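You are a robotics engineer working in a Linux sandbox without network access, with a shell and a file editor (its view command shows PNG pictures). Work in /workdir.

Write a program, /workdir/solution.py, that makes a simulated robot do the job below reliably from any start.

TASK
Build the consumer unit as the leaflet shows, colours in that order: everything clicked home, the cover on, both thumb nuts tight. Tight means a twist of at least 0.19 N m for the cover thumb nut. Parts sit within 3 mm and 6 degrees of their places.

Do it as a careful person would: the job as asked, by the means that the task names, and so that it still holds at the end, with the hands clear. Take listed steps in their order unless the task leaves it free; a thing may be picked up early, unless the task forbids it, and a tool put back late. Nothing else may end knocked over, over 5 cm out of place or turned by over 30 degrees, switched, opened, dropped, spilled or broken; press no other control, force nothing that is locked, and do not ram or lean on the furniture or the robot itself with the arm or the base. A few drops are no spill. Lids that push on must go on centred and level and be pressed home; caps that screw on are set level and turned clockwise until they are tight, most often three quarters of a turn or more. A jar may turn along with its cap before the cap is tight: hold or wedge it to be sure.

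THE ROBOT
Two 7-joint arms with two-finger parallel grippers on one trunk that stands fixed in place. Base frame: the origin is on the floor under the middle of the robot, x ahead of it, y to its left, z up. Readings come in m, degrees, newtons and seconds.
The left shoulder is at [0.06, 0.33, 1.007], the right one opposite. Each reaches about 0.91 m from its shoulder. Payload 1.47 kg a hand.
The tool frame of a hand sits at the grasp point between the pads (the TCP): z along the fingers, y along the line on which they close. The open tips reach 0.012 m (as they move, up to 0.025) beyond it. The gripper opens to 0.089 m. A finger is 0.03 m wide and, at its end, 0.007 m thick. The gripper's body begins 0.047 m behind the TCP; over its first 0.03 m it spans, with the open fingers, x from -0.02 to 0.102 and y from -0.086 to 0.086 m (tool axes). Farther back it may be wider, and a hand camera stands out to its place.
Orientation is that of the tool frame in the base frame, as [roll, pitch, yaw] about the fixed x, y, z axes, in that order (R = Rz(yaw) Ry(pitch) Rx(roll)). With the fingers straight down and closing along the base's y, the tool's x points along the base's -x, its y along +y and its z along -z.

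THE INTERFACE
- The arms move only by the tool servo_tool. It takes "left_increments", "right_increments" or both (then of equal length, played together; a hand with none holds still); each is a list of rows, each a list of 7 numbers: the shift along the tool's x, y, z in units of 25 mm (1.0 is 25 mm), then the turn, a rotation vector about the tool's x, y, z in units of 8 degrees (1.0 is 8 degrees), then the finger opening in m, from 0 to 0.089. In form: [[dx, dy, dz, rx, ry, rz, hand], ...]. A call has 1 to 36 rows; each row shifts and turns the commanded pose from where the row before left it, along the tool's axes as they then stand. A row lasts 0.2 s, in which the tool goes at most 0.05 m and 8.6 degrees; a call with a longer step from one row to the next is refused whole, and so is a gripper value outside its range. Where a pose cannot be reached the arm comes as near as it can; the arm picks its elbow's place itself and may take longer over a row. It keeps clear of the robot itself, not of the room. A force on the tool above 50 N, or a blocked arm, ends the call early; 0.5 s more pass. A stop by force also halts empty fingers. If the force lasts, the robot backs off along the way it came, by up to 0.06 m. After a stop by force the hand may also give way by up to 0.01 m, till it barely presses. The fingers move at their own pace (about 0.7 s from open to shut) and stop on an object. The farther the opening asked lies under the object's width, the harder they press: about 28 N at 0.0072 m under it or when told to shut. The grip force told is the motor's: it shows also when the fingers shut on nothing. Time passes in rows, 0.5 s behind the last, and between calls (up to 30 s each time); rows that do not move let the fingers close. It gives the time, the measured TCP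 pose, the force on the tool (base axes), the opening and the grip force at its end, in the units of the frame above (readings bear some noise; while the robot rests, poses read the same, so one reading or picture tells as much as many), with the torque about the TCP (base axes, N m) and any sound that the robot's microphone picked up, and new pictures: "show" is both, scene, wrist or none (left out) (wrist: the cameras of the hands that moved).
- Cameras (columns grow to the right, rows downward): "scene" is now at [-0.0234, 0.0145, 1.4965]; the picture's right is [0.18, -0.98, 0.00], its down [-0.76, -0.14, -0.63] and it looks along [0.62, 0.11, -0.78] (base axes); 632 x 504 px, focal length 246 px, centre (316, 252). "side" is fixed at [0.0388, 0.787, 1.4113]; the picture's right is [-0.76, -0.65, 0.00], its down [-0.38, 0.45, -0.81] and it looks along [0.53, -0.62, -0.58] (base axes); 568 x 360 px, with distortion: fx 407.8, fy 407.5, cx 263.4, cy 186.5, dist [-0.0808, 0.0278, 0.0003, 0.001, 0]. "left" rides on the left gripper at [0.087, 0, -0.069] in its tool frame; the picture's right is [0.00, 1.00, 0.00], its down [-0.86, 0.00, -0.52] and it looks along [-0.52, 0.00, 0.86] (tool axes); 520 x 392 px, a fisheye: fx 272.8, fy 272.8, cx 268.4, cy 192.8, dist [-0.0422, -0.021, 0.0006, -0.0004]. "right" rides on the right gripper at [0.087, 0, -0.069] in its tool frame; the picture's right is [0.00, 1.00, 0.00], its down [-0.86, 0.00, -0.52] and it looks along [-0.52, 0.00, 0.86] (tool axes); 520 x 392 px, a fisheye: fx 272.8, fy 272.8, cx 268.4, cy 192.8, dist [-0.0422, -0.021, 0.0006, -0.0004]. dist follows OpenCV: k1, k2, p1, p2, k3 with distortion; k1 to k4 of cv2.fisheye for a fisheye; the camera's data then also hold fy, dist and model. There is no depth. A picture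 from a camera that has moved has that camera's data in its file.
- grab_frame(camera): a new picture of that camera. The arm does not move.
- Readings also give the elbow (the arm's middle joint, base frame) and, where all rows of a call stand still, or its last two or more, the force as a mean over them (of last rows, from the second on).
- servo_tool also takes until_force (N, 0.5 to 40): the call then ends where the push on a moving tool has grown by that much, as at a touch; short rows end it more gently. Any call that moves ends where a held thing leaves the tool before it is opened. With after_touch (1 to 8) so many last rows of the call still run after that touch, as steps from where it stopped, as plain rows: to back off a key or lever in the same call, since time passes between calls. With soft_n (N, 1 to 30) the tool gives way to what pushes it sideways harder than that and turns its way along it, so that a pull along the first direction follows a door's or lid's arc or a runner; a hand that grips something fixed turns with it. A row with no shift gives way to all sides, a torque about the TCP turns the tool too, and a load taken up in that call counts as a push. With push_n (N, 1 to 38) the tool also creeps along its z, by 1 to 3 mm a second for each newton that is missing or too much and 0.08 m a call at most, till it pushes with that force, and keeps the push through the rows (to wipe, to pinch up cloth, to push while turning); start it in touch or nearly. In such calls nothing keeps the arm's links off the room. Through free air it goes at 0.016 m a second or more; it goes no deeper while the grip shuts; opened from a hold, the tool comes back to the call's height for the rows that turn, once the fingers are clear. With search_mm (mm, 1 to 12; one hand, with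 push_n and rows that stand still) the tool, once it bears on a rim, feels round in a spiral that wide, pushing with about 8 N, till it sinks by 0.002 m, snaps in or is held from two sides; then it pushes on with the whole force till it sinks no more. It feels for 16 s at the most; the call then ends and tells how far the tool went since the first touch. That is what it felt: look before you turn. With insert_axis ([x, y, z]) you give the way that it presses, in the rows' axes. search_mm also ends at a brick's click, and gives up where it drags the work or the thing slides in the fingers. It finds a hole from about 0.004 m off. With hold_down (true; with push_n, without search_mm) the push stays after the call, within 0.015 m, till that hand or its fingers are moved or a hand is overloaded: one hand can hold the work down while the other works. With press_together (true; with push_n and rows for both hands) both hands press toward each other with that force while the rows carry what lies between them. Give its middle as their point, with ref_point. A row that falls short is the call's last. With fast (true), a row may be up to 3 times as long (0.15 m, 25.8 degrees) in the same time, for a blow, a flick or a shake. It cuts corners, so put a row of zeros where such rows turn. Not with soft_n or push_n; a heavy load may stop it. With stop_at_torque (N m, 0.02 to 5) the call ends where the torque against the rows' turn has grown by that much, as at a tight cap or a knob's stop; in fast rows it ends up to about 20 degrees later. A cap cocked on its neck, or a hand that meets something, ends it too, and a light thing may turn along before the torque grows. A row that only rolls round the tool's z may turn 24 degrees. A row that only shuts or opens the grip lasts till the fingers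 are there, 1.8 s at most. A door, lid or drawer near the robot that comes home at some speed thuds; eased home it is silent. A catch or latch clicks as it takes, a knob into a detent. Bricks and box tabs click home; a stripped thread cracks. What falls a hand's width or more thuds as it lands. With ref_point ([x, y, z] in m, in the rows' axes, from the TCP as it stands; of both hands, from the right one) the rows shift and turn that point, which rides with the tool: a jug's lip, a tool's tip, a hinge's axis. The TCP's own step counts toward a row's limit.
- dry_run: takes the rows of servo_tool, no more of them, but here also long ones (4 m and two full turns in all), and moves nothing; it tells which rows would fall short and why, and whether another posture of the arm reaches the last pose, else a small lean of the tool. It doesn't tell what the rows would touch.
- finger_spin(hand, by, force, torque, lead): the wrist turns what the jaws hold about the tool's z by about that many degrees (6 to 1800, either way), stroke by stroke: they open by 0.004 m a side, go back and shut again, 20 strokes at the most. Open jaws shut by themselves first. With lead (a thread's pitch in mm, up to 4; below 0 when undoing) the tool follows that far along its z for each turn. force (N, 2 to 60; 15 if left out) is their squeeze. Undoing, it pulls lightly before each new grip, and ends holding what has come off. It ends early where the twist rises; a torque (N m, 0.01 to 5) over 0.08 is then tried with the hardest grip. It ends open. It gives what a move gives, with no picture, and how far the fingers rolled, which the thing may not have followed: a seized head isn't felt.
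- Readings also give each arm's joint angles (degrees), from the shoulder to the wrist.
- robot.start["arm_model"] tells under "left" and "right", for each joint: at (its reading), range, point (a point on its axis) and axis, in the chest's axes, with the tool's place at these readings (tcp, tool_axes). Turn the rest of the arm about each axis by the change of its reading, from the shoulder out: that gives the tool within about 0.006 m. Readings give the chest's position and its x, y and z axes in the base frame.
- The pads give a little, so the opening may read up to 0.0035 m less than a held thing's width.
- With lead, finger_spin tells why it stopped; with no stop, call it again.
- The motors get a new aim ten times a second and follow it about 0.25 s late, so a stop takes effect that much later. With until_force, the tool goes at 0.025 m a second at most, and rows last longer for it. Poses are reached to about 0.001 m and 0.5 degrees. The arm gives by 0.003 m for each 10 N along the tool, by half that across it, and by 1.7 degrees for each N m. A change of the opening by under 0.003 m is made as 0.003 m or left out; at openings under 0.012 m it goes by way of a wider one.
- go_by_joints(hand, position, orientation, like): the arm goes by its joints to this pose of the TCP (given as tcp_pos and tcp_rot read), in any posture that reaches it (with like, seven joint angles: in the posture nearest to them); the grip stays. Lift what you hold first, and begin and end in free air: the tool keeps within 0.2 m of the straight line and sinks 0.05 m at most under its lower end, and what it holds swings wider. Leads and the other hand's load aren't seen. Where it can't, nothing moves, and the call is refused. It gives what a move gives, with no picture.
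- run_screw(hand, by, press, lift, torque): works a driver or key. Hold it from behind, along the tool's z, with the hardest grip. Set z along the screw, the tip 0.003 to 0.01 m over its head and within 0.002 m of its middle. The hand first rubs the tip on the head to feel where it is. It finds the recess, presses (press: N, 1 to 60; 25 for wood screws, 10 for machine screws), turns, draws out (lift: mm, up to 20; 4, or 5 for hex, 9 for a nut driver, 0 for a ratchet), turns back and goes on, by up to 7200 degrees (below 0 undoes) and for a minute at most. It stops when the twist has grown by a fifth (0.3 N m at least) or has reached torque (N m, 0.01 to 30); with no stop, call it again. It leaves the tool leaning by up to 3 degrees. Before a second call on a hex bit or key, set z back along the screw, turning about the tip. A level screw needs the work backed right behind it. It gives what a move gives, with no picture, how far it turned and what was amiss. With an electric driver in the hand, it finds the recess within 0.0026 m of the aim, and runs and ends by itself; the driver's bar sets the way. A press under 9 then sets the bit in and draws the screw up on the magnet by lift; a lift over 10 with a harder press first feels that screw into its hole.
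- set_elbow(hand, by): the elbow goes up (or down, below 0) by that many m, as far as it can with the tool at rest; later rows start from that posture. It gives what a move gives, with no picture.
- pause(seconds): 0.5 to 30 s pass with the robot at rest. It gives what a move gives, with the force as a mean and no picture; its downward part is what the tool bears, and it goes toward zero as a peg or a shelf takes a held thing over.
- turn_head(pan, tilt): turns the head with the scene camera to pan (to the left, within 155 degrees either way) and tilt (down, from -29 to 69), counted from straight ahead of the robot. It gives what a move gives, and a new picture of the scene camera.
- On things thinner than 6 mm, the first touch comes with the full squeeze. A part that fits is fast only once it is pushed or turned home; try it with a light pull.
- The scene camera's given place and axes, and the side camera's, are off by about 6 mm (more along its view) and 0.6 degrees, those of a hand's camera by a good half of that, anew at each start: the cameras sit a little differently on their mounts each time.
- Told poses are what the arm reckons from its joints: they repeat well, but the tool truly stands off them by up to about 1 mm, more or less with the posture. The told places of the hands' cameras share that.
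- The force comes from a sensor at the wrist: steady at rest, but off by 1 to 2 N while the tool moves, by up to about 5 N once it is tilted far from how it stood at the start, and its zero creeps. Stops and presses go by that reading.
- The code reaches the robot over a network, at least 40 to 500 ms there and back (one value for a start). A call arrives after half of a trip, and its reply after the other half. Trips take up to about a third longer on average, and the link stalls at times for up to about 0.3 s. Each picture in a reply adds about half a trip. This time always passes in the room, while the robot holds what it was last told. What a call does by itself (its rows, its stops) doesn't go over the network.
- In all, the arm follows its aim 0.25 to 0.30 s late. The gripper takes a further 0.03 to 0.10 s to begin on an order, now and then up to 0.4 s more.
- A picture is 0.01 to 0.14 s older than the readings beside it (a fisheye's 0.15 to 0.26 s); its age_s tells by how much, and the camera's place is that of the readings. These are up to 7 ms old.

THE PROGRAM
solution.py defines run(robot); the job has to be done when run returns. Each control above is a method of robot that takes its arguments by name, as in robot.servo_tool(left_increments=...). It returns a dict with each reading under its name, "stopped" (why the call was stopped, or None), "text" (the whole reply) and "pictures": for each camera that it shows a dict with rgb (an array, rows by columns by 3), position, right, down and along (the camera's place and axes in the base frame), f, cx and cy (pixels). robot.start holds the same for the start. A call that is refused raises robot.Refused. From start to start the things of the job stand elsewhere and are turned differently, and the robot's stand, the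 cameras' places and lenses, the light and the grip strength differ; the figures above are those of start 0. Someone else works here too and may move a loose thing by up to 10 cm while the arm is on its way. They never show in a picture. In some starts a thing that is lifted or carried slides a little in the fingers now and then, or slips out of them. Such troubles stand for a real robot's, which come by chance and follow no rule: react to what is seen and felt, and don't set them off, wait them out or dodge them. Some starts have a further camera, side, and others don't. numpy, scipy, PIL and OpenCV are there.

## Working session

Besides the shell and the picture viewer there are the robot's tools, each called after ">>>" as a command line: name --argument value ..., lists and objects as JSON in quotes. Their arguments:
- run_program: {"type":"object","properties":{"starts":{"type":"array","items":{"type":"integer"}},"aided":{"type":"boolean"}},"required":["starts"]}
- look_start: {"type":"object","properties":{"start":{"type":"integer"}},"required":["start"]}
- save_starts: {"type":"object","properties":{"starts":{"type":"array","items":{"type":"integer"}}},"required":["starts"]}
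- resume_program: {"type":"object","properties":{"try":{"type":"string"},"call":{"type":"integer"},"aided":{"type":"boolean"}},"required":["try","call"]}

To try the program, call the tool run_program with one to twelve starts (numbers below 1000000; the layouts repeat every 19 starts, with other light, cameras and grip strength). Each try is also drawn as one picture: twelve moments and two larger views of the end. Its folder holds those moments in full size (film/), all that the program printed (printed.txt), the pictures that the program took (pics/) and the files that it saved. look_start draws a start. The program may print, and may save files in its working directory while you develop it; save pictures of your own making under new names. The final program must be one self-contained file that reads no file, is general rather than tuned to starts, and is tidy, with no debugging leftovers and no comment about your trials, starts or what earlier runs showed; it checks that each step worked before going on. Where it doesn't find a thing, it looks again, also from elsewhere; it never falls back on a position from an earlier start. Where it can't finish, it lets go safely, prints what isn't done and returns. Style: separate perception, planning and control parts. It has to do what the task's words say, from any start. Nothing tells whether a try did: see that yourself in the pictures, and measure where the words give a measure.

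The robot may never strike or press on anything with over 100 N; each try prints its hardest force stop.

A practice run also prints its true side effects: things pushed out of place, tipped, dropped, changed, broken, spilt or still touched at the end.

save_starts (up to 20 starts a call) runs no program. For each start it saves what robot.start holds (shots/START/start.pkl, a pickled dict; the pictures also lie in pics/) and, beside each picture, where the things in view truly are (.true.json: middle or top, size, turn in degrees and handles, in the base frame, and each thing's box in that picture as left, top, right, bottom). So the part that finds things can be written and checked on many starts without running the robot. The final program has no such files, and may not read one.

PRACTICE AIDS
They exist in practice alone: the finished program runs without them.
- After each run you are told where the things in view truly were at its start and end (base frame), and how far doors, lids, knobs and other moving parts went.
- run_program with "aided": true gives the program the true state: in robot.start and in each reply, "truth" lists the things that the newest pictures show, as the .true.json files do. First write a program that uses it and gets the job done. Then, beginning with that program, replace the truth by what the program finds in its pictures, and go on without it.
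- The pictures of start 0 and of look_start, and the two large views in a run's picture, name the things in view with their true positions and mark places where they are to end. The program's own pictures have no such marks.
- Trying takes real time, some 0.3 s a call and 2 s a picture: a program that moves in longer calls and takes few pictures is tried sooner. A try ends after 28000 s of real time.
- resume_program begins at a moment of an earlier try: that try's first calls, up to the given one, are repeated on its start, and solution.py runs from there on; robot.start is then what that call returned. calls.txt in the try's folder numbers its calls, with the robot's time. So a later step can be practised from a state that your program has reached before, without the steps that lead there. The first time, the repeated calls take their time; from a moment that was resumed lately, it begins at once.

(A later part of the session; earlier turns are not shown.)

```bash
cd /workdir && cat src/h_control.py src/i_job.py
```

```text
# ======================================================================================================
# Control: one hand
# ======================================================================================================

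ROWS_PER_CALL, ROW_SHIFT, ROW_TURN, SQUEEZE = 36, 25.0, 8.0, 9.0


class Trouble(Exception):
    """A step did not go as planned."""


def subdivide(poses, stride, twist):
    """The same path in steps no longer than a stride and a twist. A repeated pose stays as a pause."""
    path = [poses[0]]
    for start, end in zip(poses, poses[1:]):
        between, (distance, angle) = invert(start) @ end, apart(start, end)
        count = max(1, int(np.ceil(max(distance / stride, angle / twist) - 1e-6)))
        motion = np.append(between[:3, 3], rotation_vector(between))
        path += [start @ nudge(motion * (index + 1) / count) for index in range(count)]
    return path


class Hand:
    """An arm with its gripper and camera. Its aim is the commanded pose, its pose the measured one."""

    def __init__(self, robot, side):
        self.robot, self.side, self.camera = robot, side, None
        self.note(robot.pause(seconds=0.5))
        self.aim, self.opening = self.pose, self.gap

    def note(self, reply):
        position, angles, gap, force, torque = (np.array(reply[f'{self.side}_{name}']) for name in
                                                ('tcp_pos', 'tcp_rot', 'finger_gap', 'ft_force', 'torque'))
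        self.pose = pose_from(position * 1000, Rotation.from_euler('xyz', angles, degrees=True).as_matrix())
        self.gap, self.force, self.torque = float(gap) * 1000, force, torque
        self.stopped = reply['stopped'] or ('out of reach' if 'out of reach' in reply['text'] else None)
        self.sounds = ' '.join(line for line in reply['text'].splitlines() if line.startswith('heard'))
        return reply

    def increments(self, path):
        steps = [invert(start) @ end for start, end in zip(path, path[1:])]
        opening = float(np.clip(self.opening, 0, WIDEST_OPENING)) / 1000
        return {f'{self.side}_increments': [[*(step[:3, 3] / ROW_SHIFT).tolist(),
                                             *(rotation_vector(step) / ROW_TURN).tolist(), opening] for step in steps]}

    def can_follow(self, poses):
        picked = np.unique(np.linspace(0, len(poses) - 1, ROWS_PER_CALL).round().astype(int))
        return 'fall short' not in self.robot.dry_run(**self.increments([self.aim, *(poses[i] for i in picked)]))['text']

    def follow(self, poses, stride=40.0, twist=7.5, **options):
        """Goes through some poses; returns whether it came to the end."""
        path, sounds = subdivide([self.aim, *poses], stride, twist), ''
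        for first in range(0, len(path) - 1, ROWS_PER_CALL):
            piece = path[first:first + ROWS_PER_CALL + 1]
            self.note(self.robot.servo_tool(**self.increments(piece), **options))
            sounds = self.sounds = sounds + self.sounds
            if self.stopped:
                self.aim = self.pose
                return False
            self.aim = piece[-1]
        return True

    def move(self, poses, stride=40.0):
        """Goes through free air, and makes sure that it arrives."""
        for _ in range(3):
            if not self.follow(poses, stride):
                raise Trouble(self.stopped)
            distance, angle = apart(self.pose, self.aim)
            if distance < 1.6 and angle < 0.9:
                return
            poses, self.aim = [self.aim], self.pose
        raise Trouble('the hand does not get to its aim')

    def feel(self, target, force, stride=5.0):
        """Goes straight towards a pose till it meets a force; returns whether it did."""
        start = self.aim
        if self.follow([target], max(stride, apart(start, target)[0] / (ROWS_PER_CALL - 0.1)), until_force=force):
            return False
        if 'as much as was asked' not in self.stopped:
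            raise Trouble(self.stopped)
        line = (target - start)[:3, 3]
        self.aim = shift(*line * (line @ (self.pose - start)[:3, 3]) / (line @ line)) @ start
        return True

    def set_fingers(self, opening):
        self.opening = opening
        self.follow([self.aim])

    def snap(self):
        """A picture of the hand's camera, with the fingers' gap."""
        reply = self.note(self.robot.servo_tool(**self.increments([self.aim] * 2), show='wrist'))
        return reply['pictures'][self.side], self.gap

    def look(self):
        return View(self.camera, *self.snap())

    def unwind(self):
        """Goes by its joints to its parking pose, in a plain elbow-up posture."""
        pose, sign = PARKING[self.side], np.sign(SHOULDERS[self.side][1])
        bearing = np.degrees(np.arctan2(*(pose[:3, 3] - SHOULDERS[self.side])[1::-1]))
        self.note(self.robot.go_by_joints(
            hand=self.side, position=(pose[:3, 3] / 1000).tolist(),
            orientation=Rotation.from_matrix(pose[:3, :3]).as_euler('xyz', degrees=True).tolist(),
            like=[float(-sign * bearing), -30, 0, 115, 0, 85, float(sign * Posture(self.side, pose).roll)]))
        self.aim = self.pose if self.stopped else pose


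# ======================================================================================================
# Control: taking parts, setting them down and fitting them
# ======================================================================================================

SEARCH_OFFSETS = [np.array([np.cos(angle), np.sin(angle), 0]) * radius
                  for radius, count in ((0, 1), (1.5, 6), (3, 10)) for angle in np.arange(count) * 2 * np.pi / count]
TIGHT_TORQUE, THREAD_PITCH = 0.27, 0.8


def raised(pose, height):
    return shift(z=height) @ pose


def pick_up(hand, tool, width):
    """Lowers the open fingers round a part and squeezes it."""
    if hand.feel(tool, 5) and hand.pose[2, 3] > tool[2, 3] + 1.5:
        raise Trouble('the fingers met something on their way down')
    hand.set_fingers(width - SQUEEZE)
    if abs(hand.gap - width) > 2:
        raise Trouble('the fingers did not close on the part')


def set_down(hand, tool):
    """Lowers a held part till it touches the table."""
    hand.feel(raised(tool, 6), 5)
    hand.feel(raised(tool, -10), 3, stride=1.5)
    if hand.pose[2, 3] > tool[2, 3] + 9:
        raise Trouble('something lies where the part was to be set down')


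def click_home(hand, seat, entry, sidestep):
    """Pushes a held part straight down till it clicks; seat is the tool's pose when the part is home."""
    if hand.feel(shift(*sidestep) @ raised(seat, entry), 6):
        raise Trouble('the part met something above its seat')
    for offset in SEARCH_OFFSETS:
        above = shift(*offset) @ raised(seat, entry)
        hand.follow([above] * 2, stride=5)
        for force in (22, 37):
            hand.feel(raised(above, -entry - 22), force, stride=1.0)
            if 'snap' in hand.sounds or 'click' in hand.sounds:
                return
            if offset.any() and hand.pose[2, 3] > seat[2, 3] + 5:
                break
        hand.follow([above], stride=5)
    raise Trouble('the part does not click home')


def lower_over(hand, seat, entry, slack):
    """Lowers a held part over what it has to slip over, feeling round if it comes to rest too high."""
    hand.feel(raised(seat, entry), 5)
    for offset in SEARCH_OFFSETS:
        above = shift(*0.6 * offset) @ raised(seat, entry)
        hand.follow([above] * 2, stride=5)
        hand.feel(raised(above, -entry - 4), 6, stride=1.5)
        if hand.pose[2, 3] < seat[2, 3] + slack:
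            return
        hand.follow([above], stride=5)
    raise Trouble('the part does not go down to its place')


def screw_down(hand, seat, goal, width):
    """Sets a held nut on its stud and turns it clockwise, stroke by stroke, till it is tight."""
    def about_stud(pose, degrees, sink=0.0):
        return shift(*goal[:2, 3], -sink) @ turn(Z, degrees) @ shift(*-goal[:2, 3]) @ pose

    def arc(degrees, step, sink):
        shares = np.linspace(0, 1, 1 + int(np.ceil(abs(degrees) / step)))[1:]
        return [about_stud(hand.aim, degrees * share, sink * share) for share in shares]

    def twist():
        return hand.torque[2] + np.cross((hand.pose - goal)[:3, 3] / 1000, hand.force)[2]

    hand.follow(arc(NUT_STROKE / 2, 7, 0))
    lower_over(hand, about_stud(seat, NUT_STROKE / 2), 14, 7)
    for _ in range(40):
        start, idle = hand.aim, twist()
        if not hand.follow(arc(-NUT_STROKE, 4, THREAD_PITCH * NUT_STROKE / 360 + 0.6), stop_at_torque=0.12):
            for _ in range(15):
                print('tight', round(twist() - idle, 3), hand.stopped[:80], apart(start, hand.pose), hand.force)
                if twist() - idle > TIGHT_TORQUE:
                    return
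                hand.follow(arc(-1.5, 1.5, 0) * 3)
        turned = apart(start, hand.aim)[1]
        hand.set_fingers(opening_for(width))
        hand.follow(arc(turned, 7, -0.6))
        hand.set_fingers(width - SQUEEZE)
    raise Trouble('the nut does not get tight')


# ======================================================================================================
# The job
# ======================================================================================================

SURVEY = {'left': ((510, 470), (740, 420), (740, 140), (510, 270), (510, 70)),
          'right': ((510, -430), (740, -380), (740, -140), (510, -250), (510, -70))}
FLIGHT_HEIGHT = 100.0


def viewpoint(side, target, distance, yaw=0.0, tilt=0.0):
    """The tool pose from which the camera looks at a point, drawn towards the shoulder as far as need be."""
    tool = turn(Z, yaw) @ turn(Y, tilt) @ turn(X, 180)
    tool = shift(*target - carry(tool @ CAMERA_ON_TOOL, distance * Z)[0]) @ tool
    inward = unit((SHOULDERS[side] - target) * [1, 1, 0])
    while np.linalg.norm(Posture(side, tool).span) > ARM_LENGTH - 15:
        tool = shift(*10 * inward) @ tool
    return tool


class Assembly:
    """Builds the unit, one step of the leaflet after the other."""

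    def __init__(self, robot):
        self.robot, self.scene = robot, Scene()
        self.hands = {side: Hand(robot, side) for side in SHOULDERS}
        self.busy = None

    # ------------------------------------------------------------------------------ moving about

    def route(self, hand, start, end, held=None, grasp=None):
        scene = self.scene
        load = np.vstack(hand_points(round(hand.opening if held is None else opening_for(grasp.width))))
        if held is not None:
            load = np.vstack([load, carry(invert(grasp.tool), held.kind.shape.edge_samples(8)[0])])
        floor = scene.level + (FLIGHT_HEIGHT - 16) * (held is None and apart(start, end)[0] > 100)
        return find_route(hand.side, start, end, Relief(scene.known(held), scene.table), floor, load)

    def use(self, side):
        """The hand of one side, with the other one out of its way."""
        if self.busy is not None and self.busy.side != side:
            self.park()
        self.busy = self.hands[side]
        return self.busy

    def park(self):
        if self.busy is not None:
            self.fly(self.busy, PARKING[self.busy.side])
            self.busy.unwind()
            self.busy = None

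    def fly(self, hand, tool):
        hand.move(self.route(hand, hand.aim, tool))

    # ------------------------------------------------------------------------------ looking

    def photograph(self, side, tools):
        hand, shots = self.use(side), []
        hand.opening = 0
        for tool in tools:
            self.fly(hand, tool)
            shots.append(hand.snap())
        hand.camera = hand.camera or Camera([picture for picture, _ in shots])
        return [View(hand.camera, *shot) for shot in shots]

    def overview(self, side, spots):
        return self.photograph(side, [viewpoint(side, np.array([*spot, self.scene.level]), 330, tilt=-31) for spot in spots])

    def survey(self):
        """Looks at the whole table, and at the base from all round."""
        scene, views = self.scene, []
        for hand in self.hands.values():
            hand.unwind()
        for side in SURVEY:
            views += self.overview(side, SURVEY[side])
        if not scene.find_base(views):
            raise Trouble('the base is not to be seen')
        for side in reversed(SURVEY):
            middle = scene.base.pose[:3, 3]
            bearing = np.degrees(np.arctan2(*(middle - SHOULDERS[side])[1::-1]))
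            views += self.photograph(side, [viewpoint(side, middle, 270, bearing + roll) for roll in (-125, -50, 50, 125)])
        if not scene.calibrate(views):
            raise Trouble('the base does not look as it should')
        scene.find_missing(views)

    def find_again(self):
        """Looks for the things whose places are not known, first where they were last."""
        scene = self.scene
        for thing, last in list(scene.lost.items()):
            nearest = sorted(((side, spot) for side in SURVEY for spot in SURVEY[side]),
                             key=lambda item: np.linalg.norm(item[1] - last))
            views = []
            for batch, area in ((nearest[:3], np.array([last - 170, last + 170])), (nearest[3:], WORK_AREA)):
                if thing.pose is None:
                    for side in SURVEY:
                        spots = [spot for owner, spot in batch if owner == side]
                        views += self.overview(side, spots) if spots else []
                    scene.find_missing(views, area)
            del scene.lost[thing]

    # ------------------------------------------------------------------------------ one step

    def take(self, step):
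        """Looks at a part from close by and takes it. Returns False if things no longer lie as planned."""
        scene, part, grasp, hand = self.scene, step.part, step.grasp, self.use(step.side)
        before = part.pose
        lookout = step.source @ grasp.tool @ shift(z=-HOVER)
        route = self.route(hand, hand.aim, lookout)
        if not hand.can_follow(route[:-1]):
            raise Trouble('out of reach')
        hand.follow(route[:2])
        hand.opening = opening_for(grasp.width)
        hand.move(route[2:-1] if route[-2][2, 3] < lookout[2, 3] + 40 else route[2:])
        view = hand.look()
        scene.check(view, part)
        if scene.lost or max(apart(before, part.pose)) > 4:
            return False
        tool = part.pose @ invert(before) @ step.source @ grasp.tool
        way_in = self.route(hand, hand.aim, tool)
        if not hand.can_follow(way_in + self.route(hand, tool, step.target @ grasp.tool, part, grasp)):
            raise Trouble('out of reach')
        hand.move(way_in[:-1])
        pick_up(hand, tool, grasp.width)
        return True

    def carry_over(self, step):
        """Carries the held part to above its target and looks at how it lies in the fingers."""
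        scene, hand = self.scene, self.busy
        route = self.route(hand, hand.aim, step.target @ step.grasp.tool, step.part, step.grasp)
        hand.move(route[:-1], stride=25)
        view = hand.look()
        seen = scene.track_in_hand(step.part, view, step.grasp)
        slid = seen is not None and max(apart(seen, step.grasp.tool)) > 2
        return view, seen if slid else step.grasp.tool

    def let_go(self, step, pose):
        hand = self.busy
        hand.set_fingers(opening_for(step.grasp.width))
        step.part.pose = pose
        hand.follow([raised(hand.aim, 30)], stride=15)

    def put_aside(self, step):
        _, tool = self.carry_over(step)
        set_down(self.busy, step.target @ step.grasp.tool)
        self.let_go(step, step.target)

    def install(self, step):
        scene, hand, kind = self.scene, self.busy, step.part.kind
        place = invert(scene.base.pose) @ step.target
        view, tool = self.carry_over(step)
        scene.track_base(view)
        goal = scene.base.pose @ place
        seat = goal @ tool
        sidestep = scene.base.pose[:3, 0] * (2.5 if kind in (*MODULES, BLANK) else 0)
        hand.move([shift(*sidestep) @ raised(seat, hand.aim[2, 3] - seat[2, 3])] * 2)
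        if kind is COVER:
            lower_over(hand, seat, 21, 3)
        elif kind is NUT:
            screw_down(hand, seat, goal, step.grasp.width)
        else:
            click_home(hand, seat, 15 if kind in MODULES else 12, sidestep)
        step.part.fitted = True
        self.let_go(step, goal)

    def recover(self, step, banned):
        scene, hand, part = self.scene, self.busy, step.part
        if hand.opening < step.grasp.width and abs(hand.gap - step.grasp.width) < 3:
            banned.append(step.target @ step.grasp.tool)
            hand.move(self.route(hand, hand.aim, step.source @ step.grasp.tool, part, step.grasp)[:-1], stride=25)
            set_down(hand, step.source @ step.grasp.tool)
            return self.let_go(step, step.source)
        if hand.opening > step.grasp.width:
            banned.append(step.source @ step.grasp.tool)
        self.let_go(step, hand.pose @ invert(step.grasp.tool) if hand.opening < step.grasp.width else step.source)
        scene.lose(part)

    def plan(self, kind, place, banned):
        scene = self.scene
        parts = [part for part in scene.loose() if part.kind is kind and part.pose is not None]
        steps = [Planner(scene, part, banned).next_step(scene.base.pose @ place) for part in parts]
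        return min(filter(None, steps), key=lambda step: step.cost, default=None)

    def fit(self, kind, place):
        banned = []
        for _ in range(12):
            self.find_again()
            step = self.plan(kind, place, banned)
            if step is None:
                raise Trouble(f'no way to move the {kind.name}')
            try:
                if self.take(step):
                    if step.final:
                        return self.install(step)
                    self.put_aside(step)
            except Trouble:
                self.recover(step, banned)
        raise Trouble(f'too many tries at the {kind.name}')

    def build(self):
        if self.scene.table is None:
            self.survey()
        for kind, place in BUILD[len(BUILD) - len(self.scene.loose()):]:
            self.fit(kind, place)
        self.park()


def run(robot):
    Assembly(robot).build()
```

```bash
cd /workdir && cat src/c_vision.py src/d_search.py
```

```text
# ======================================================================================================
# Perception: pictures, colours, and fitting models to them
# ======================================================================================================

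CAMERA_ON_TOOL = pose_from([87, 0, -69], np.array([[0, 1, 0], [-0.8561, 0, -0.5168], [-0.5168, 0, 0.8561]]).T)

# For each colour: log(red / green), log(blue / green), their spread along and across that direction,
# and its brightness as a share of white: the least on a side face, the least on a top face, the most.
PALETTE = np.array([
    [0.20, -0.19, 0.065, 0.030, 0.22, 0.22, 0.80],    # table
    [0.01, -0.01, 0.040, 0.030, 0.30, 0.62, 1.50],    # white
    [-0.02, 0.04, 0.030, 0.025, 0.25, 0.45, 0.95],    # grey
    [-0.01, 0.05, 0.045, 0.040, 0.08, 0.22, 0.46],    # dark
    [-0.01, 0.03, 0.045, 0.040, 0.00, 0.00, 0.32],    # black
    [0.10, -0.08, 0.090, 0.060, 0.00, 0.00, 0.27],    # shadow
    [0.88, -0.05, 0.200, 0.080, 0.20, 0.45, 1.20],    # red
    [0.46, -0.75, 0.150, 0.070, 0.35, 0.65, 1.40],    # orange
    [0.19, -0.61, 0.100, 0.045, 0.30, 0.55, 1.40],    # brass
    [0.15, -0.97, 0.170, 0.045, 0.35, 0.55, 1.40],    # yellow
    [-0.45, -0.65, 0.140, 0.065, 0.12, 0.55, 1.20],   # lime
    [-0.54, -0.44, 0.150, 0.060, 0.20, 0.35, 0.85],   # green
    [-0.37, 0.51, 0.130, 0.065, 0.18, 0.45, 1.20],    # blue
    [0.32, 0.56, 0.140, 0.055, 0.20, 0.40, 1.10],     # purple
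    [0.50, -0.40, 0.110, 0.045, 0.45, 0.50, 1.30],    # copper
], np.float32)


def colour_features(rgb):
    """Chroma and brightness of white-balanced pixels."""
    logs = np.log(rgb + 0.06)
    return logs[..., 0] - logs[..., 1], logs[..., 2] - logs[..., 1], rgb.max(-1)


def likeness(features, colour, on_top=False):
    """How well pixels go with a colour (one, or one for each pixel), from 0 to 1."""
    red, blue, brightness = features
    mid_red, mid_blue, along, across, side_low, top_low, high = np.moveaxis(PALETTE[colour], -1, 0)
    low = top_low if on_top else side_low
    hue = np.arctan2(mid_blue, mid_red)
    red, blue = red - mid_red, blue - mid_blue
    misfit = (((red * np.cos(hue) + blue * np.sin(hue)) / along) ** 2
              + ((blue * np.cos(hue) - red * np.sin(hue)) / across) ** 2
              + ((brightness - np.clip(brightness, low, high)) / 0.05) ** 2)
    return 1 / (1 + (misfit / 5) ** 2)


def unlike(first, second):
    """Whether two colours can be told apart."""
    def typical(colour):
        return PALETTE[colour, 0], PALETTE[colour, 1], PALETTE[colour, 5:].mean(-1)
    return np.maximum(likeness(typical(first), second), likeness(typical(second), first)) < 0.4


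def white_of(rgb):
    """The mean of a picture's brightest neutral pixels that are not burnt out."""
    pixels = rgb[::3, ::3].reshape(-1, 3).astype(np.float32)
    pixels = pixels[pixels.max(1) < 250]
    darkest = pixels.min(1)
    low, high = np.percentile(darkest, [95, 99])
    return pixels[(darkest >= low) & (darkest <= high)].mean(0)


def sample(image, pixels):
    """An image's values at pixel positions of any array shape."""
    flat = np.nan_to_num(pixels.reshape(-1, 2)).astype(np.float32)
    padded = np.resize(flat, (-(-len(flat) // 1024), 1024, 2)) if len(flat) else np.zeros((1, 1, 2), np.float32)
    values = cv2.remap(image, padded, None, cv2.INTER_LINEAR)
    return values.reshape(-1, *image.shape[2:])[:len(flat)].reshape(pixels.shape[:-1] + image.shape[2:])


class Camera:
    """A hand's fisheye camera: its lens, the error of its mount and its colour cast."""

    def __init__(self, pictures):
        first = pictures[0]
        self.focus, self.middle = np.array([first['f'], first['fy']]), np.array([first['cx'], first['cy']])
        angles = np.linspace(0, 1.3, 1301)
        self.lens = angles, angles * (1 + sum(k * angles ** (2 * i + 2) for i, k in enumerate(first['dist'])))
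        self.mount = np.eye(4)
        cast = np.median([white / white.mean() for white in (white_of(p['rgb']) for p in pictures)], 0)
        self.cast = cast.astype(np.float32)
        rows, columns = np.indices(first['rgb'].shape[:2])
        self.field = ((np.hypot(columns - self.middle[0], rows - self.middle[1]) < 252)
                      & (rows > 2) & (rows < 335) & (columns > 2) & (columns < columns.max() - 2))

    def pixels(self, points):
        radius = np.hypot(points[..., 0], points[..., 1]) + 1e-9
        scale = np.interp(np.arctan2(radius, points[..., 2]), *self.lens, right=9) / radius
        return points[..., :2] * scale[..., None] * self.focus + self.middle

    def rays(self, pixels):
        flat = (pixels - self.middle) / self.focus
        radius = np.hypot(flat[..., 0], flat[..., 1]) + 1e-9
        angle = np.interp(radius, *self.lens[::-1])
        return np.concatenate([flat * (np.sin(angle) / radius)[..., None], np.cos(angle)[..., None]], -1)


class View:
    """One picture of a hand's camera, taken with the fingers at some opening."""

    def __init__(self, camera, picture, opening):
        self.camera = camera
        axes = np.array([picture['right'], picture['down'], picture['along']]).T
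        self.told = pose_from(np.array(picture['position']) * 1000, axes)
        self.tool = self.told @ invert(CAMERA_ON_TOOL)
        rgb = cv2.GaussianBlur(picture['rgb'].astype(np.float32), (0, 0), 0.6) / camera.cast
        darkest = rgb.min(-1)[camera.field]
        red, blue, _ = colour_features(rgb[camera.field] / 200)
        brown = rgb[camera.field][(red > 0.1) & (blue < -0.08), 1]
        table_white = 1.9 * np.median(brown) if len(brown) > 5000 else 0
        self.rgb = rgb / np.float32(max(np.percentile(darkest, 97), table_white))
        self.clear = self.clear_of_fingers(max(0, round(opening)))

    def clear_of_fingers(self, opening):
        """The mask of the pixels that show the room."""
        eye = invert(self.tool) @ self.pose
        height, width = self.camera.field.shape
        pixels = grid(np.arange(0, height, 2.0), np.arange(0, width, 2.0))[:, ::-1] + 0.5
        depth = finger_shape(opening, 1.0).cast(eye[:3, 3], self.camera.rays(pixels) @ eye[:3, :3].T)[0]
        free = np.isinf(depth).reshape(-(-height // 2), -1).repeat(2, 0).repeat(2, 1)[:height, :width]
        return (free & self.camera.field).astype(np.float32)

    @property
    def pose(self):
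        return self.told @ self.camera.mount

    @property
    def eye(self):
        return self.pose[:3, 3]

    def pixels(self, points):
        pose = self.pose
        return self.camera.pixels((points - pose[:3, 3]) @ pose[:3, :3])

    def rays(self, pixels):
        return self.camera.rays(pixels) @ self.pose[:3, :3].T

    def shows(self, pixels):
        return sample(self.clear, pixels) > 0.99

    def features(self, pixels):
        return colour_features(sample(self.rgb, pixels))

    def render(self, things, pixels):
        """Distance, colour, normal and index of the thing that each pixel should show; -1 for the table."""
        rays, eye = self.rays(pixels), self.eye
        depth, colour = np.full(len(rays), np.inf), np.full(len(rays), TABLE)
        normal, owner = np.zeros((len(rays), 3)), np.full(len(rays), -1)
        for index, thing in enumerate(things):
            distance, seen, facing = thing.cast(eye, rays)
            first = distance < depth
            depth[first], colour[first], normal[first], owner[first] = distance[first], seen[first], facing[first], index
        return depth, colour, normal, owner


class Contour:
    """The edges of a thing that a view should show, with the colours expected on their two sides."""

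    def __init__(self, view, thing, others):
        self.view = view
        points, directions = thing.kind.shape.edge_samples(max(1.5, thing.kind.shape.radius / 35))
        self.points, self.directions = points, directions
        pixels, normals, stretch = self.project(thing.pose)
        usable = view.shows(pixels + 2 * normals) & view.shows(pixels - 2 * normals) & (stretch > 0.3)
        points, directions, pixels, normals = (a[usable] for a in (points, directions, pixels, normals))
        sides = np.concatenate([pixels - 0.35 * normals, pixels + 0.35 * normals])
        depth, colour, facing, owner = (a.reshape(2, len(points), *a.shape[1:])
                                        for a in view.render([thing, *others], sides))
        distance = np.linalg.norm(carry(thing.pose, points) - view.eye, axis=1)
        touching = (owner == 0) & (np.abs(depth - distance) < 2)
        in_front = (depth < distance - 2).any(0)
        creased = (colour[0] != colour[1]) | ((facing[0] * facing[1]).sum(1) < 0.7) | ~touching.all(0)
        keep = touching.any(0) & ~in_front & creased
        self.points, self.directions, self.colours = points[keep], directions[keep], colour[:, keep]
        wide = np.concatenate([pixels[keep] - 1.8 * normals[keep], pixels[keep] + 1.8 * normals[keep]])
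        broad = (view.render([thing, *others], wide)[1].reshape(2, -1) == self.colours).all(0)
        self.contrasting = broad & unlike(*self.colours)

    def project(self, pose):
        """Pixels of the edge points, the edges' normals there, and how little the edges are foreshortened."""
        world = carry(pose, self.points)
        pixels = self.view.pixels(world)
        step = self.view.pixels(world + 0.1 * self.directions @ pose[:3, :3].T) - pixels
        scale = 10 * np.linalg.norm(world - self.view.eye, axis=1) / self.view.camera.focus[0]
        return pixels, unit(step)[:, ::-1] * [-1, 1], np.linalg.norm(step, axis=1) * scale

    def by_colour(self, pixels, normals, reach):
        """Offsets along the normals at which the expected change of colour is seen, and its strength."""
        steps = np.arange(-reach - 2, reach + 2.01, 0.5)
        line = pixels[:, None] + steps[:, None] * normals[:, None]
        features = self.view.features(line)
        lead = likeness(features, self.colours[0][:, None]) - likeness(features, self.colours[1][:, None])
        total = np.cumsum(np.pad(lead * self.view.shows(line), ((0, 0), (1, 0))), 1)
        change = ((total[:, 4:-5] - total[:, :-9]) - (total[:, 9:] - total[:, 5:-4])) / 8
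        best = (change * (1 - 0.3 * (steps[4:-4] / reach) ** 2)).argmax(1)
        return steps[4:-4][best], np.maximum(change[np.arange(len(best)), best], 0) * self.contrasting

    def by_gradient(self, pixels, normals, reach):
        """Offsets along the normals at which the picture has an edge, and its strength."""
        steps = np.arange(-reach - 1, reach + 1.01, 0.5)
        line = pixels[:, None] + steps[:, None] * normals[:, None]
        along = normals[:, None, ::-1] * [1, -1]
        profile = sum(sample(self.view.rgb, line + k * along) for k in (-1, 0, 1)) / 3
        slope = np.linalg.norm(profile[:, 2:] - profile[:, :-2], axis=2)
        before, middle, after = slope[:, :-2], slope[:, 1:-1], slope[:, 2:]
        peaks = ((middle >= before) & (middle > after)) * middle * np.exp(-(steps[2:-2] / reach) ** 2)
        rows, best = np.arange(len(pixels)), peaks.argmax(1)
        low, top, high = before[rows, best], middle[rows, best], after[rows, best]
        offsets = steps[2:-2][best] + np.clip(0.25 * (low - high) / (low - 2 * top + high - 1e-9), -0.5, 0.5)
        return offsets, np.clip((top - 0.025) / 0.12, 0, 1) * (peaks[rows, best] > 0)

    def support(self, pose):
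        """For each edge point between unlike colours, whether the picture shows that edge there."""
        pixels, normals, _ = self.project(pose)
        return (self.by_colour(pixels, normals, 1.5)[1] > 0.2)[self.contrasting]


COARSE = ((Contour.by_colour, 10), (Contour.by_colour, 6), (Contour.by_colour, 4))
FINE = ((Contour.by_colour, 3), (Contour.by_gradient, 2), (Contour.by_gradient, 1.5))


def fit(thing, views, others, apply, spread, stages):
    """Adjusts some values till the thing's edges lie on those of the pictures, and returns the contours.

    apply(values) moves the thing (or the cameras); spread tells how far from zero each value may well be.
    """
    values, stiffness = np.zeros(len(spread)), 1 / np.square(spread)
    for number, (measure, reach) in enumerate(stages):
        apply(values)
        if number % 2 == 0:
            contours = [c for c in (Contour(view, thing, others) for view in views) if len(c.points)]
        if not contours:
            return []
        projected = [contour.project(thing.pose)[:2] for contour in contours]
        offsets, weights = map(np.concatenate, zip(*(measure(c, *p, reach) for c, p in zip(contours, projected))))
        pixels, normals = map(np.concatenate, zip(*projected))

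        def travel(trial):
            apply(trial)
            moved = np.concatenate([c.view.pixels(carry(thing.pose, c.points)) for c in contours])
            return ((moved - pixels) * normals).sum(1)

        slopes = np.stack([travel(values + 0.01 * step) / 0.01 for step in np.eye(len(values))], 1)
        change = np.zeros(len(values))
        for tolerance in (1.0, 0.5, 0.3, 0.25):
            robust = weights / (1 + ((offsets - slopes @ change) / (tolerance * reach)) ** 2)
            change = np.linalg.solve((slopes.T * robust) @ slopes + np.diag(stiffness),
                                     (slopes.T * robust) @ offsets - stiffness * values)
        values = values + change
    apply(values)
    return contours


def support(contours, pose):
    """The share of a thing's expected edges that the pictures show, and their number."""
    seen = np.concatenate([contour.support(pose) for contour in contours] + [np.zeros(0, bool)])
    return seen.sum() / max(len(seen), 1), len(seen)


def fit_standing(thing, views, others, stages, spread=(10, 10, 10)):
    """Fits a thing's place and turn at its present height; returns its support."""
    start, middle = thing.pose, thing.centre
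    spins_freely = not thing.kind.symmetry and thing.rest == 0

    def apply(values):
        thing.pose = shift(*middle) @ shift(*values[:2]) @ turn(Z, values[2]) @ shift(*-middle) @ start

    contours = fit(thing, views, others, apply, [*spread[:2], 1e-3 if spins_freely else spread[2]], stages)
    return support(contours, thing.pose)


# ======================================================================================================
# Perception: finding things
# ======================================================================================================

WORK_AREA = np.array([[330.0, -680.0], [1010.0, 720.0]])


@lru_cache(maxsize=None)
def template(kind, rest):
    """What a kind looks like from above: layers of (height, colour, points), and points round its foot."""
    shape = Shape([solid.moved(kind.rests[rest]) for solid in kind.shape.solids])
    spacing, gap = max(1.5, shape.radius / 40), max(4.0, shape.radius / 12)
    low, high = shape.corners.min(0) - 2 * gap, shape.corners.max(0) + 2 * gap
    xs, ys = (np.arange(low[i], high[i], spacing) for i in (0, 1))
    spots, sky = grid(xs, ys), 1e5 * Z
    rays = unit(np.c_[spots, np.zeros(len(spots))] - sky)
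    depth, colour, _ = shape.cast(sky, rays)
    covered = np.isfinite(depth)
    height = (sky + rays * np.where(covered, depth, 0)[:, None])[:, 2]
    band = np.round(height / max(5, shape.radius / 10))
    layers = []
    for key in np.unique(np.c_[band, colour][covered], axis=0):
        members = covered & (band == key[0]) & (colour == key[1])
        if members.sum() > 5 and height[members].mean() < 100:
            layers.append((height[members].mean(), int(key[1]), spots[members]))
    outside = cv2.distanceTransform((~covered).reshape(len(xs), -1).astype(np.uint8), cv2.DIST_L2, 3) * spacing
    return layers, spots[(outside.ravel() > gap) & (outside.ravel() < 2 * gap)]


def best_views(views, point, count):
    """The views that show a point most plainly."""
    def merit(view):
        offset = view.eye - point
        around = point + np.array([[0, 0, 0], [25, 0, 0], [-25, 0, 0], [0, 25, 0], [0, -25, 0]])
        return view.shows(view.pixels(around)).mean() * offset[2] / np.linalg.norm(offset) ** 2.5
    return [view for view in sorted(views, key=merit, reverse=True)[:count] if merit(view) > 0]


class Search:
    """Looks in some views for things that those known so far do not explain."""

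    def __init__(self, views, known, level):
        self.views, self.known, self.level = views, [], level
        self.depth, self.explained = {}, {}
        for view in views:
            self.depth[view] = np.full(view.clear[::2, ::2].shape, 1e4, np.float32)
            self.explained[view] = likeness(colour_features(view.rgb), TABLE).astype(np.float32)
        for thing in known:
            self.add(thing)

    def add(self, thing):
        self.known.append(thing)
        for view in self.views:
            depth = self.depth[view]
            pixels = grid(*map(np.arange, depth.shape))[:, ::-1] * 2 + 0.5
            distance = thing.cast(view.eye, view.rays(pixels))[0].reshape(depth.shape)
            np.minimum(depth, distance, out=depth, casting='unsafe')
            grown = cv2.dilate(np.isfinite(distance).astype(np.uint8), np.ones((3, 3), np.uint8))
            covered = cv2.resize(grown, view.clear.shape[::-1], interpolation=cv2.INTER_NEAREST) > 0
            features = colour_features(view.rgb[covered])
            colours = {solid.colour for solid in thing.kind.shape.solids}
            fits = np.max([likeness(features, colour) for colour in colours], 0)
            self.explained[view][covered] = np.maximum(self.explained[view][covered], fits)

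    def looks(self, views, points):
        """For each view: the pixels of some points, and how plainly it shows them (zero if hidden)."""
        for view in views:
            offset, pixels = view.eye - points, view.pixels(points)
            distance = np.linalg.norm(offset, axis=1)
            plain = view.shows(pixels) & (distance < sample(self.depth[view], (pixels - 0.5) / 2) + 4)
            yield view, pixels, plain * (np.maximum(offset[:, 2], 0) / distance) ** 3 * (300 / distance) ** 2

    def evidence(self, views, points, colour):
        """How much better a colour at each point explains the views than what is known, from -1 to 1."""
        total, weight = np.zeros(len(points)), np.full(len(points), 0.1)
        for view, pixels, plain in self.looks(views, points):
            seen = plain > 0
            gain = likeness(view.features(pixels[seen]), colour, True) - sample(self.explained[view], pixels[seen])
            total[seen] += plain[seen] * gain
            weight += plain
        return total / weight

    def vacancy(self, views, points):
        """How surely some view sees past each point, from 0 to 1; a half where none shows it."""
        best, seen = np.zeros(len(points)), np.zeros(len(points), bool)
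        for view, pixels, plain in self.looks(views, points):
            best = np.maximum(best, (plain > 0) * sample(self.explained[view], pixels))
            seen |= plain > 0
        return np.where(seen, best, 0.5)

    def lattice(self, area, step):
        xs, ys = (np.arange(area[0][i], area[1][i], step) for i in (0, 1))
        return grid(xs, ys), (len(xs), len(ys))

    def table_outline(self):
        """The corners of the convex region that has the table's colour."""
        spots, size = self.lattice(WORK_AREA + [[-60, -150], [0, 150]], 4)
        total, weight = np.zeros(len(spots)), np.full(len(spots), 1e-3)
        for view, pixels, plain in self.looks(self.views, np.c_[spots, np.full(len(spots), self.level)]):
            total += plain * likeness(view.features(pixels), TABLE)
            weight += plain
        brown = (total / weight > 0.6).reshape(size).astype(np.uint8)
        brown = cv2.morphologyEx(brown, cv2.MORPH_OPEN, np.ones((9, 9), np.uint8))
        _, labels, stats, _ = cv2.connectedComponentsWithStats(brown)
        large = (stats[labels, cv2.CC_STAT_AREA] > 1500) & (brown > 0)
        return cv2.convexHull(spots[large.ravel()].astype(np.float32))[:, 0]

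    def seeds(self, kind, rest, area, count):
        """Places where a kind's telling colour shows up unexplained at the right height."""
        height, colour, _ = max(template(kind, rest)[0], key=lambda layer: (layer[1] != WHITE, len(layer[2])))
        spots, size = self.lattice(area, 4)
        points = np.c_[spots, np.full(len(spots), self.level + height)]
        gain = np.maximum(self.evidence(self.views, points, colour), 0).reshape(size)
        spot = cv2.GaussianBlur(gain, (0, 0), 1.3) - 1.2 * cv2.GaussianBlur(gain, (0, 0), 8)
        peaks = np.flatnonzero((spot == cv2.dilate(spot, np.ones((11, 11)))) & (spot > 0.08))
        peaks = peaks[np.argsort(-spot.flat[peaks])[:count]]
        return [(spot.flat[peak], spots[peak]) for peak in peaks]

    def match(self, kind, rest, area, views):
        """The best pose of a kind in one of its rests with its middle in an area, and the score of that."""
        layers, foot = template(kind, rest)
        step = max(2.0, kind.shape.radius / 25)
        half = int(np.linalg.norm(foot, axis=1).max() / step) + 1
        spots, size = self.lattice(area + np.array([[-half * step], [half * step]]), step)
        shares = np.sqrt([len(points) for _, _, points in layers])
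        terms = [(self.evidence(views, np.c_[spots, np.full(len(spots), self.level + height)], colour), points, share)
                 for (height, colour, points), share in zip(layers, shares / shares.sum())]
        terms.append((self.vacancy(views, np.c_[spots, np.full(len(spots), self.level)]) - 1, foot, 0.6))
        best = (-np.inf, None)
        for yaw in np.arange(0, 360 if rest else kind.symmetry or 1, 80 / half):
            score, turned = 0, turn(Z, yaw)[:2, :2]
            for values, points, share in terms:
                kernel = np.zeros((2 * half + 1,) * 2, np.float32)
                np.add.at(kernel, tuple(np.round(points @ turned.T / step + half).astype(int).T), share / len(points))
                score = score + cv2.matchTemplate(values.reshape(size).astype(np.float32), kernel, cv2.TM_CCORR)
            if score.max() > best[0]:
                place = area[0] + step * np.array(np.unravel_index(score.argmax(), score.shape))
                best = score.max(), shift(*place, self.level) @ turn(Z, yaw) @ kind.rests[rest]
        return best

    def find_large(self, kind, area=WORK_AREA):
        """The likeliest pose of a large thing anywhere in an area, and its score."""
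        return self.match(kind, 0, area, self.views)

    def find_small(self, kind, area=WORK_AREA):
        """The likeliest pose of a small part in an area that the edges bear out, and its score."""
        candidates = []
        seeds = [(strength, rest, spot) for rest in range(len(kind.rests))
                 for strength, spot in self.seeds(kind, rest, area, 5)]
        for strength, rest, spot in sorted(seeds, key=lambda seed: -seed[0]):
            if candidates and max(c[0] for c in candidates) > 0.6 and strength < 0.6 * max(s[0] for s in seeds):
                break
            views = best_views(self.views, np.append(spot, self.level + 20), 5)
            slack = 0.6 * kind.shape.radius
            candidates.append((*self.match(kind, rest, np.array([spot - slack, spot + slack]), views), views))
        best = (0, None)
        for score, pose, views in sorted(candidates, key=lambda c: -c[0])[:4]:
            if score > max(best[0], 0.1):
                thing = Thing(kind, pose)
                share, count = fit_standing(thing, views[:4], self.known, COARSE[2:] * 2 + FINE)
                if count > 10 and score * share > best[0]:
                    best = score * share, thing.pose
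        return best
```

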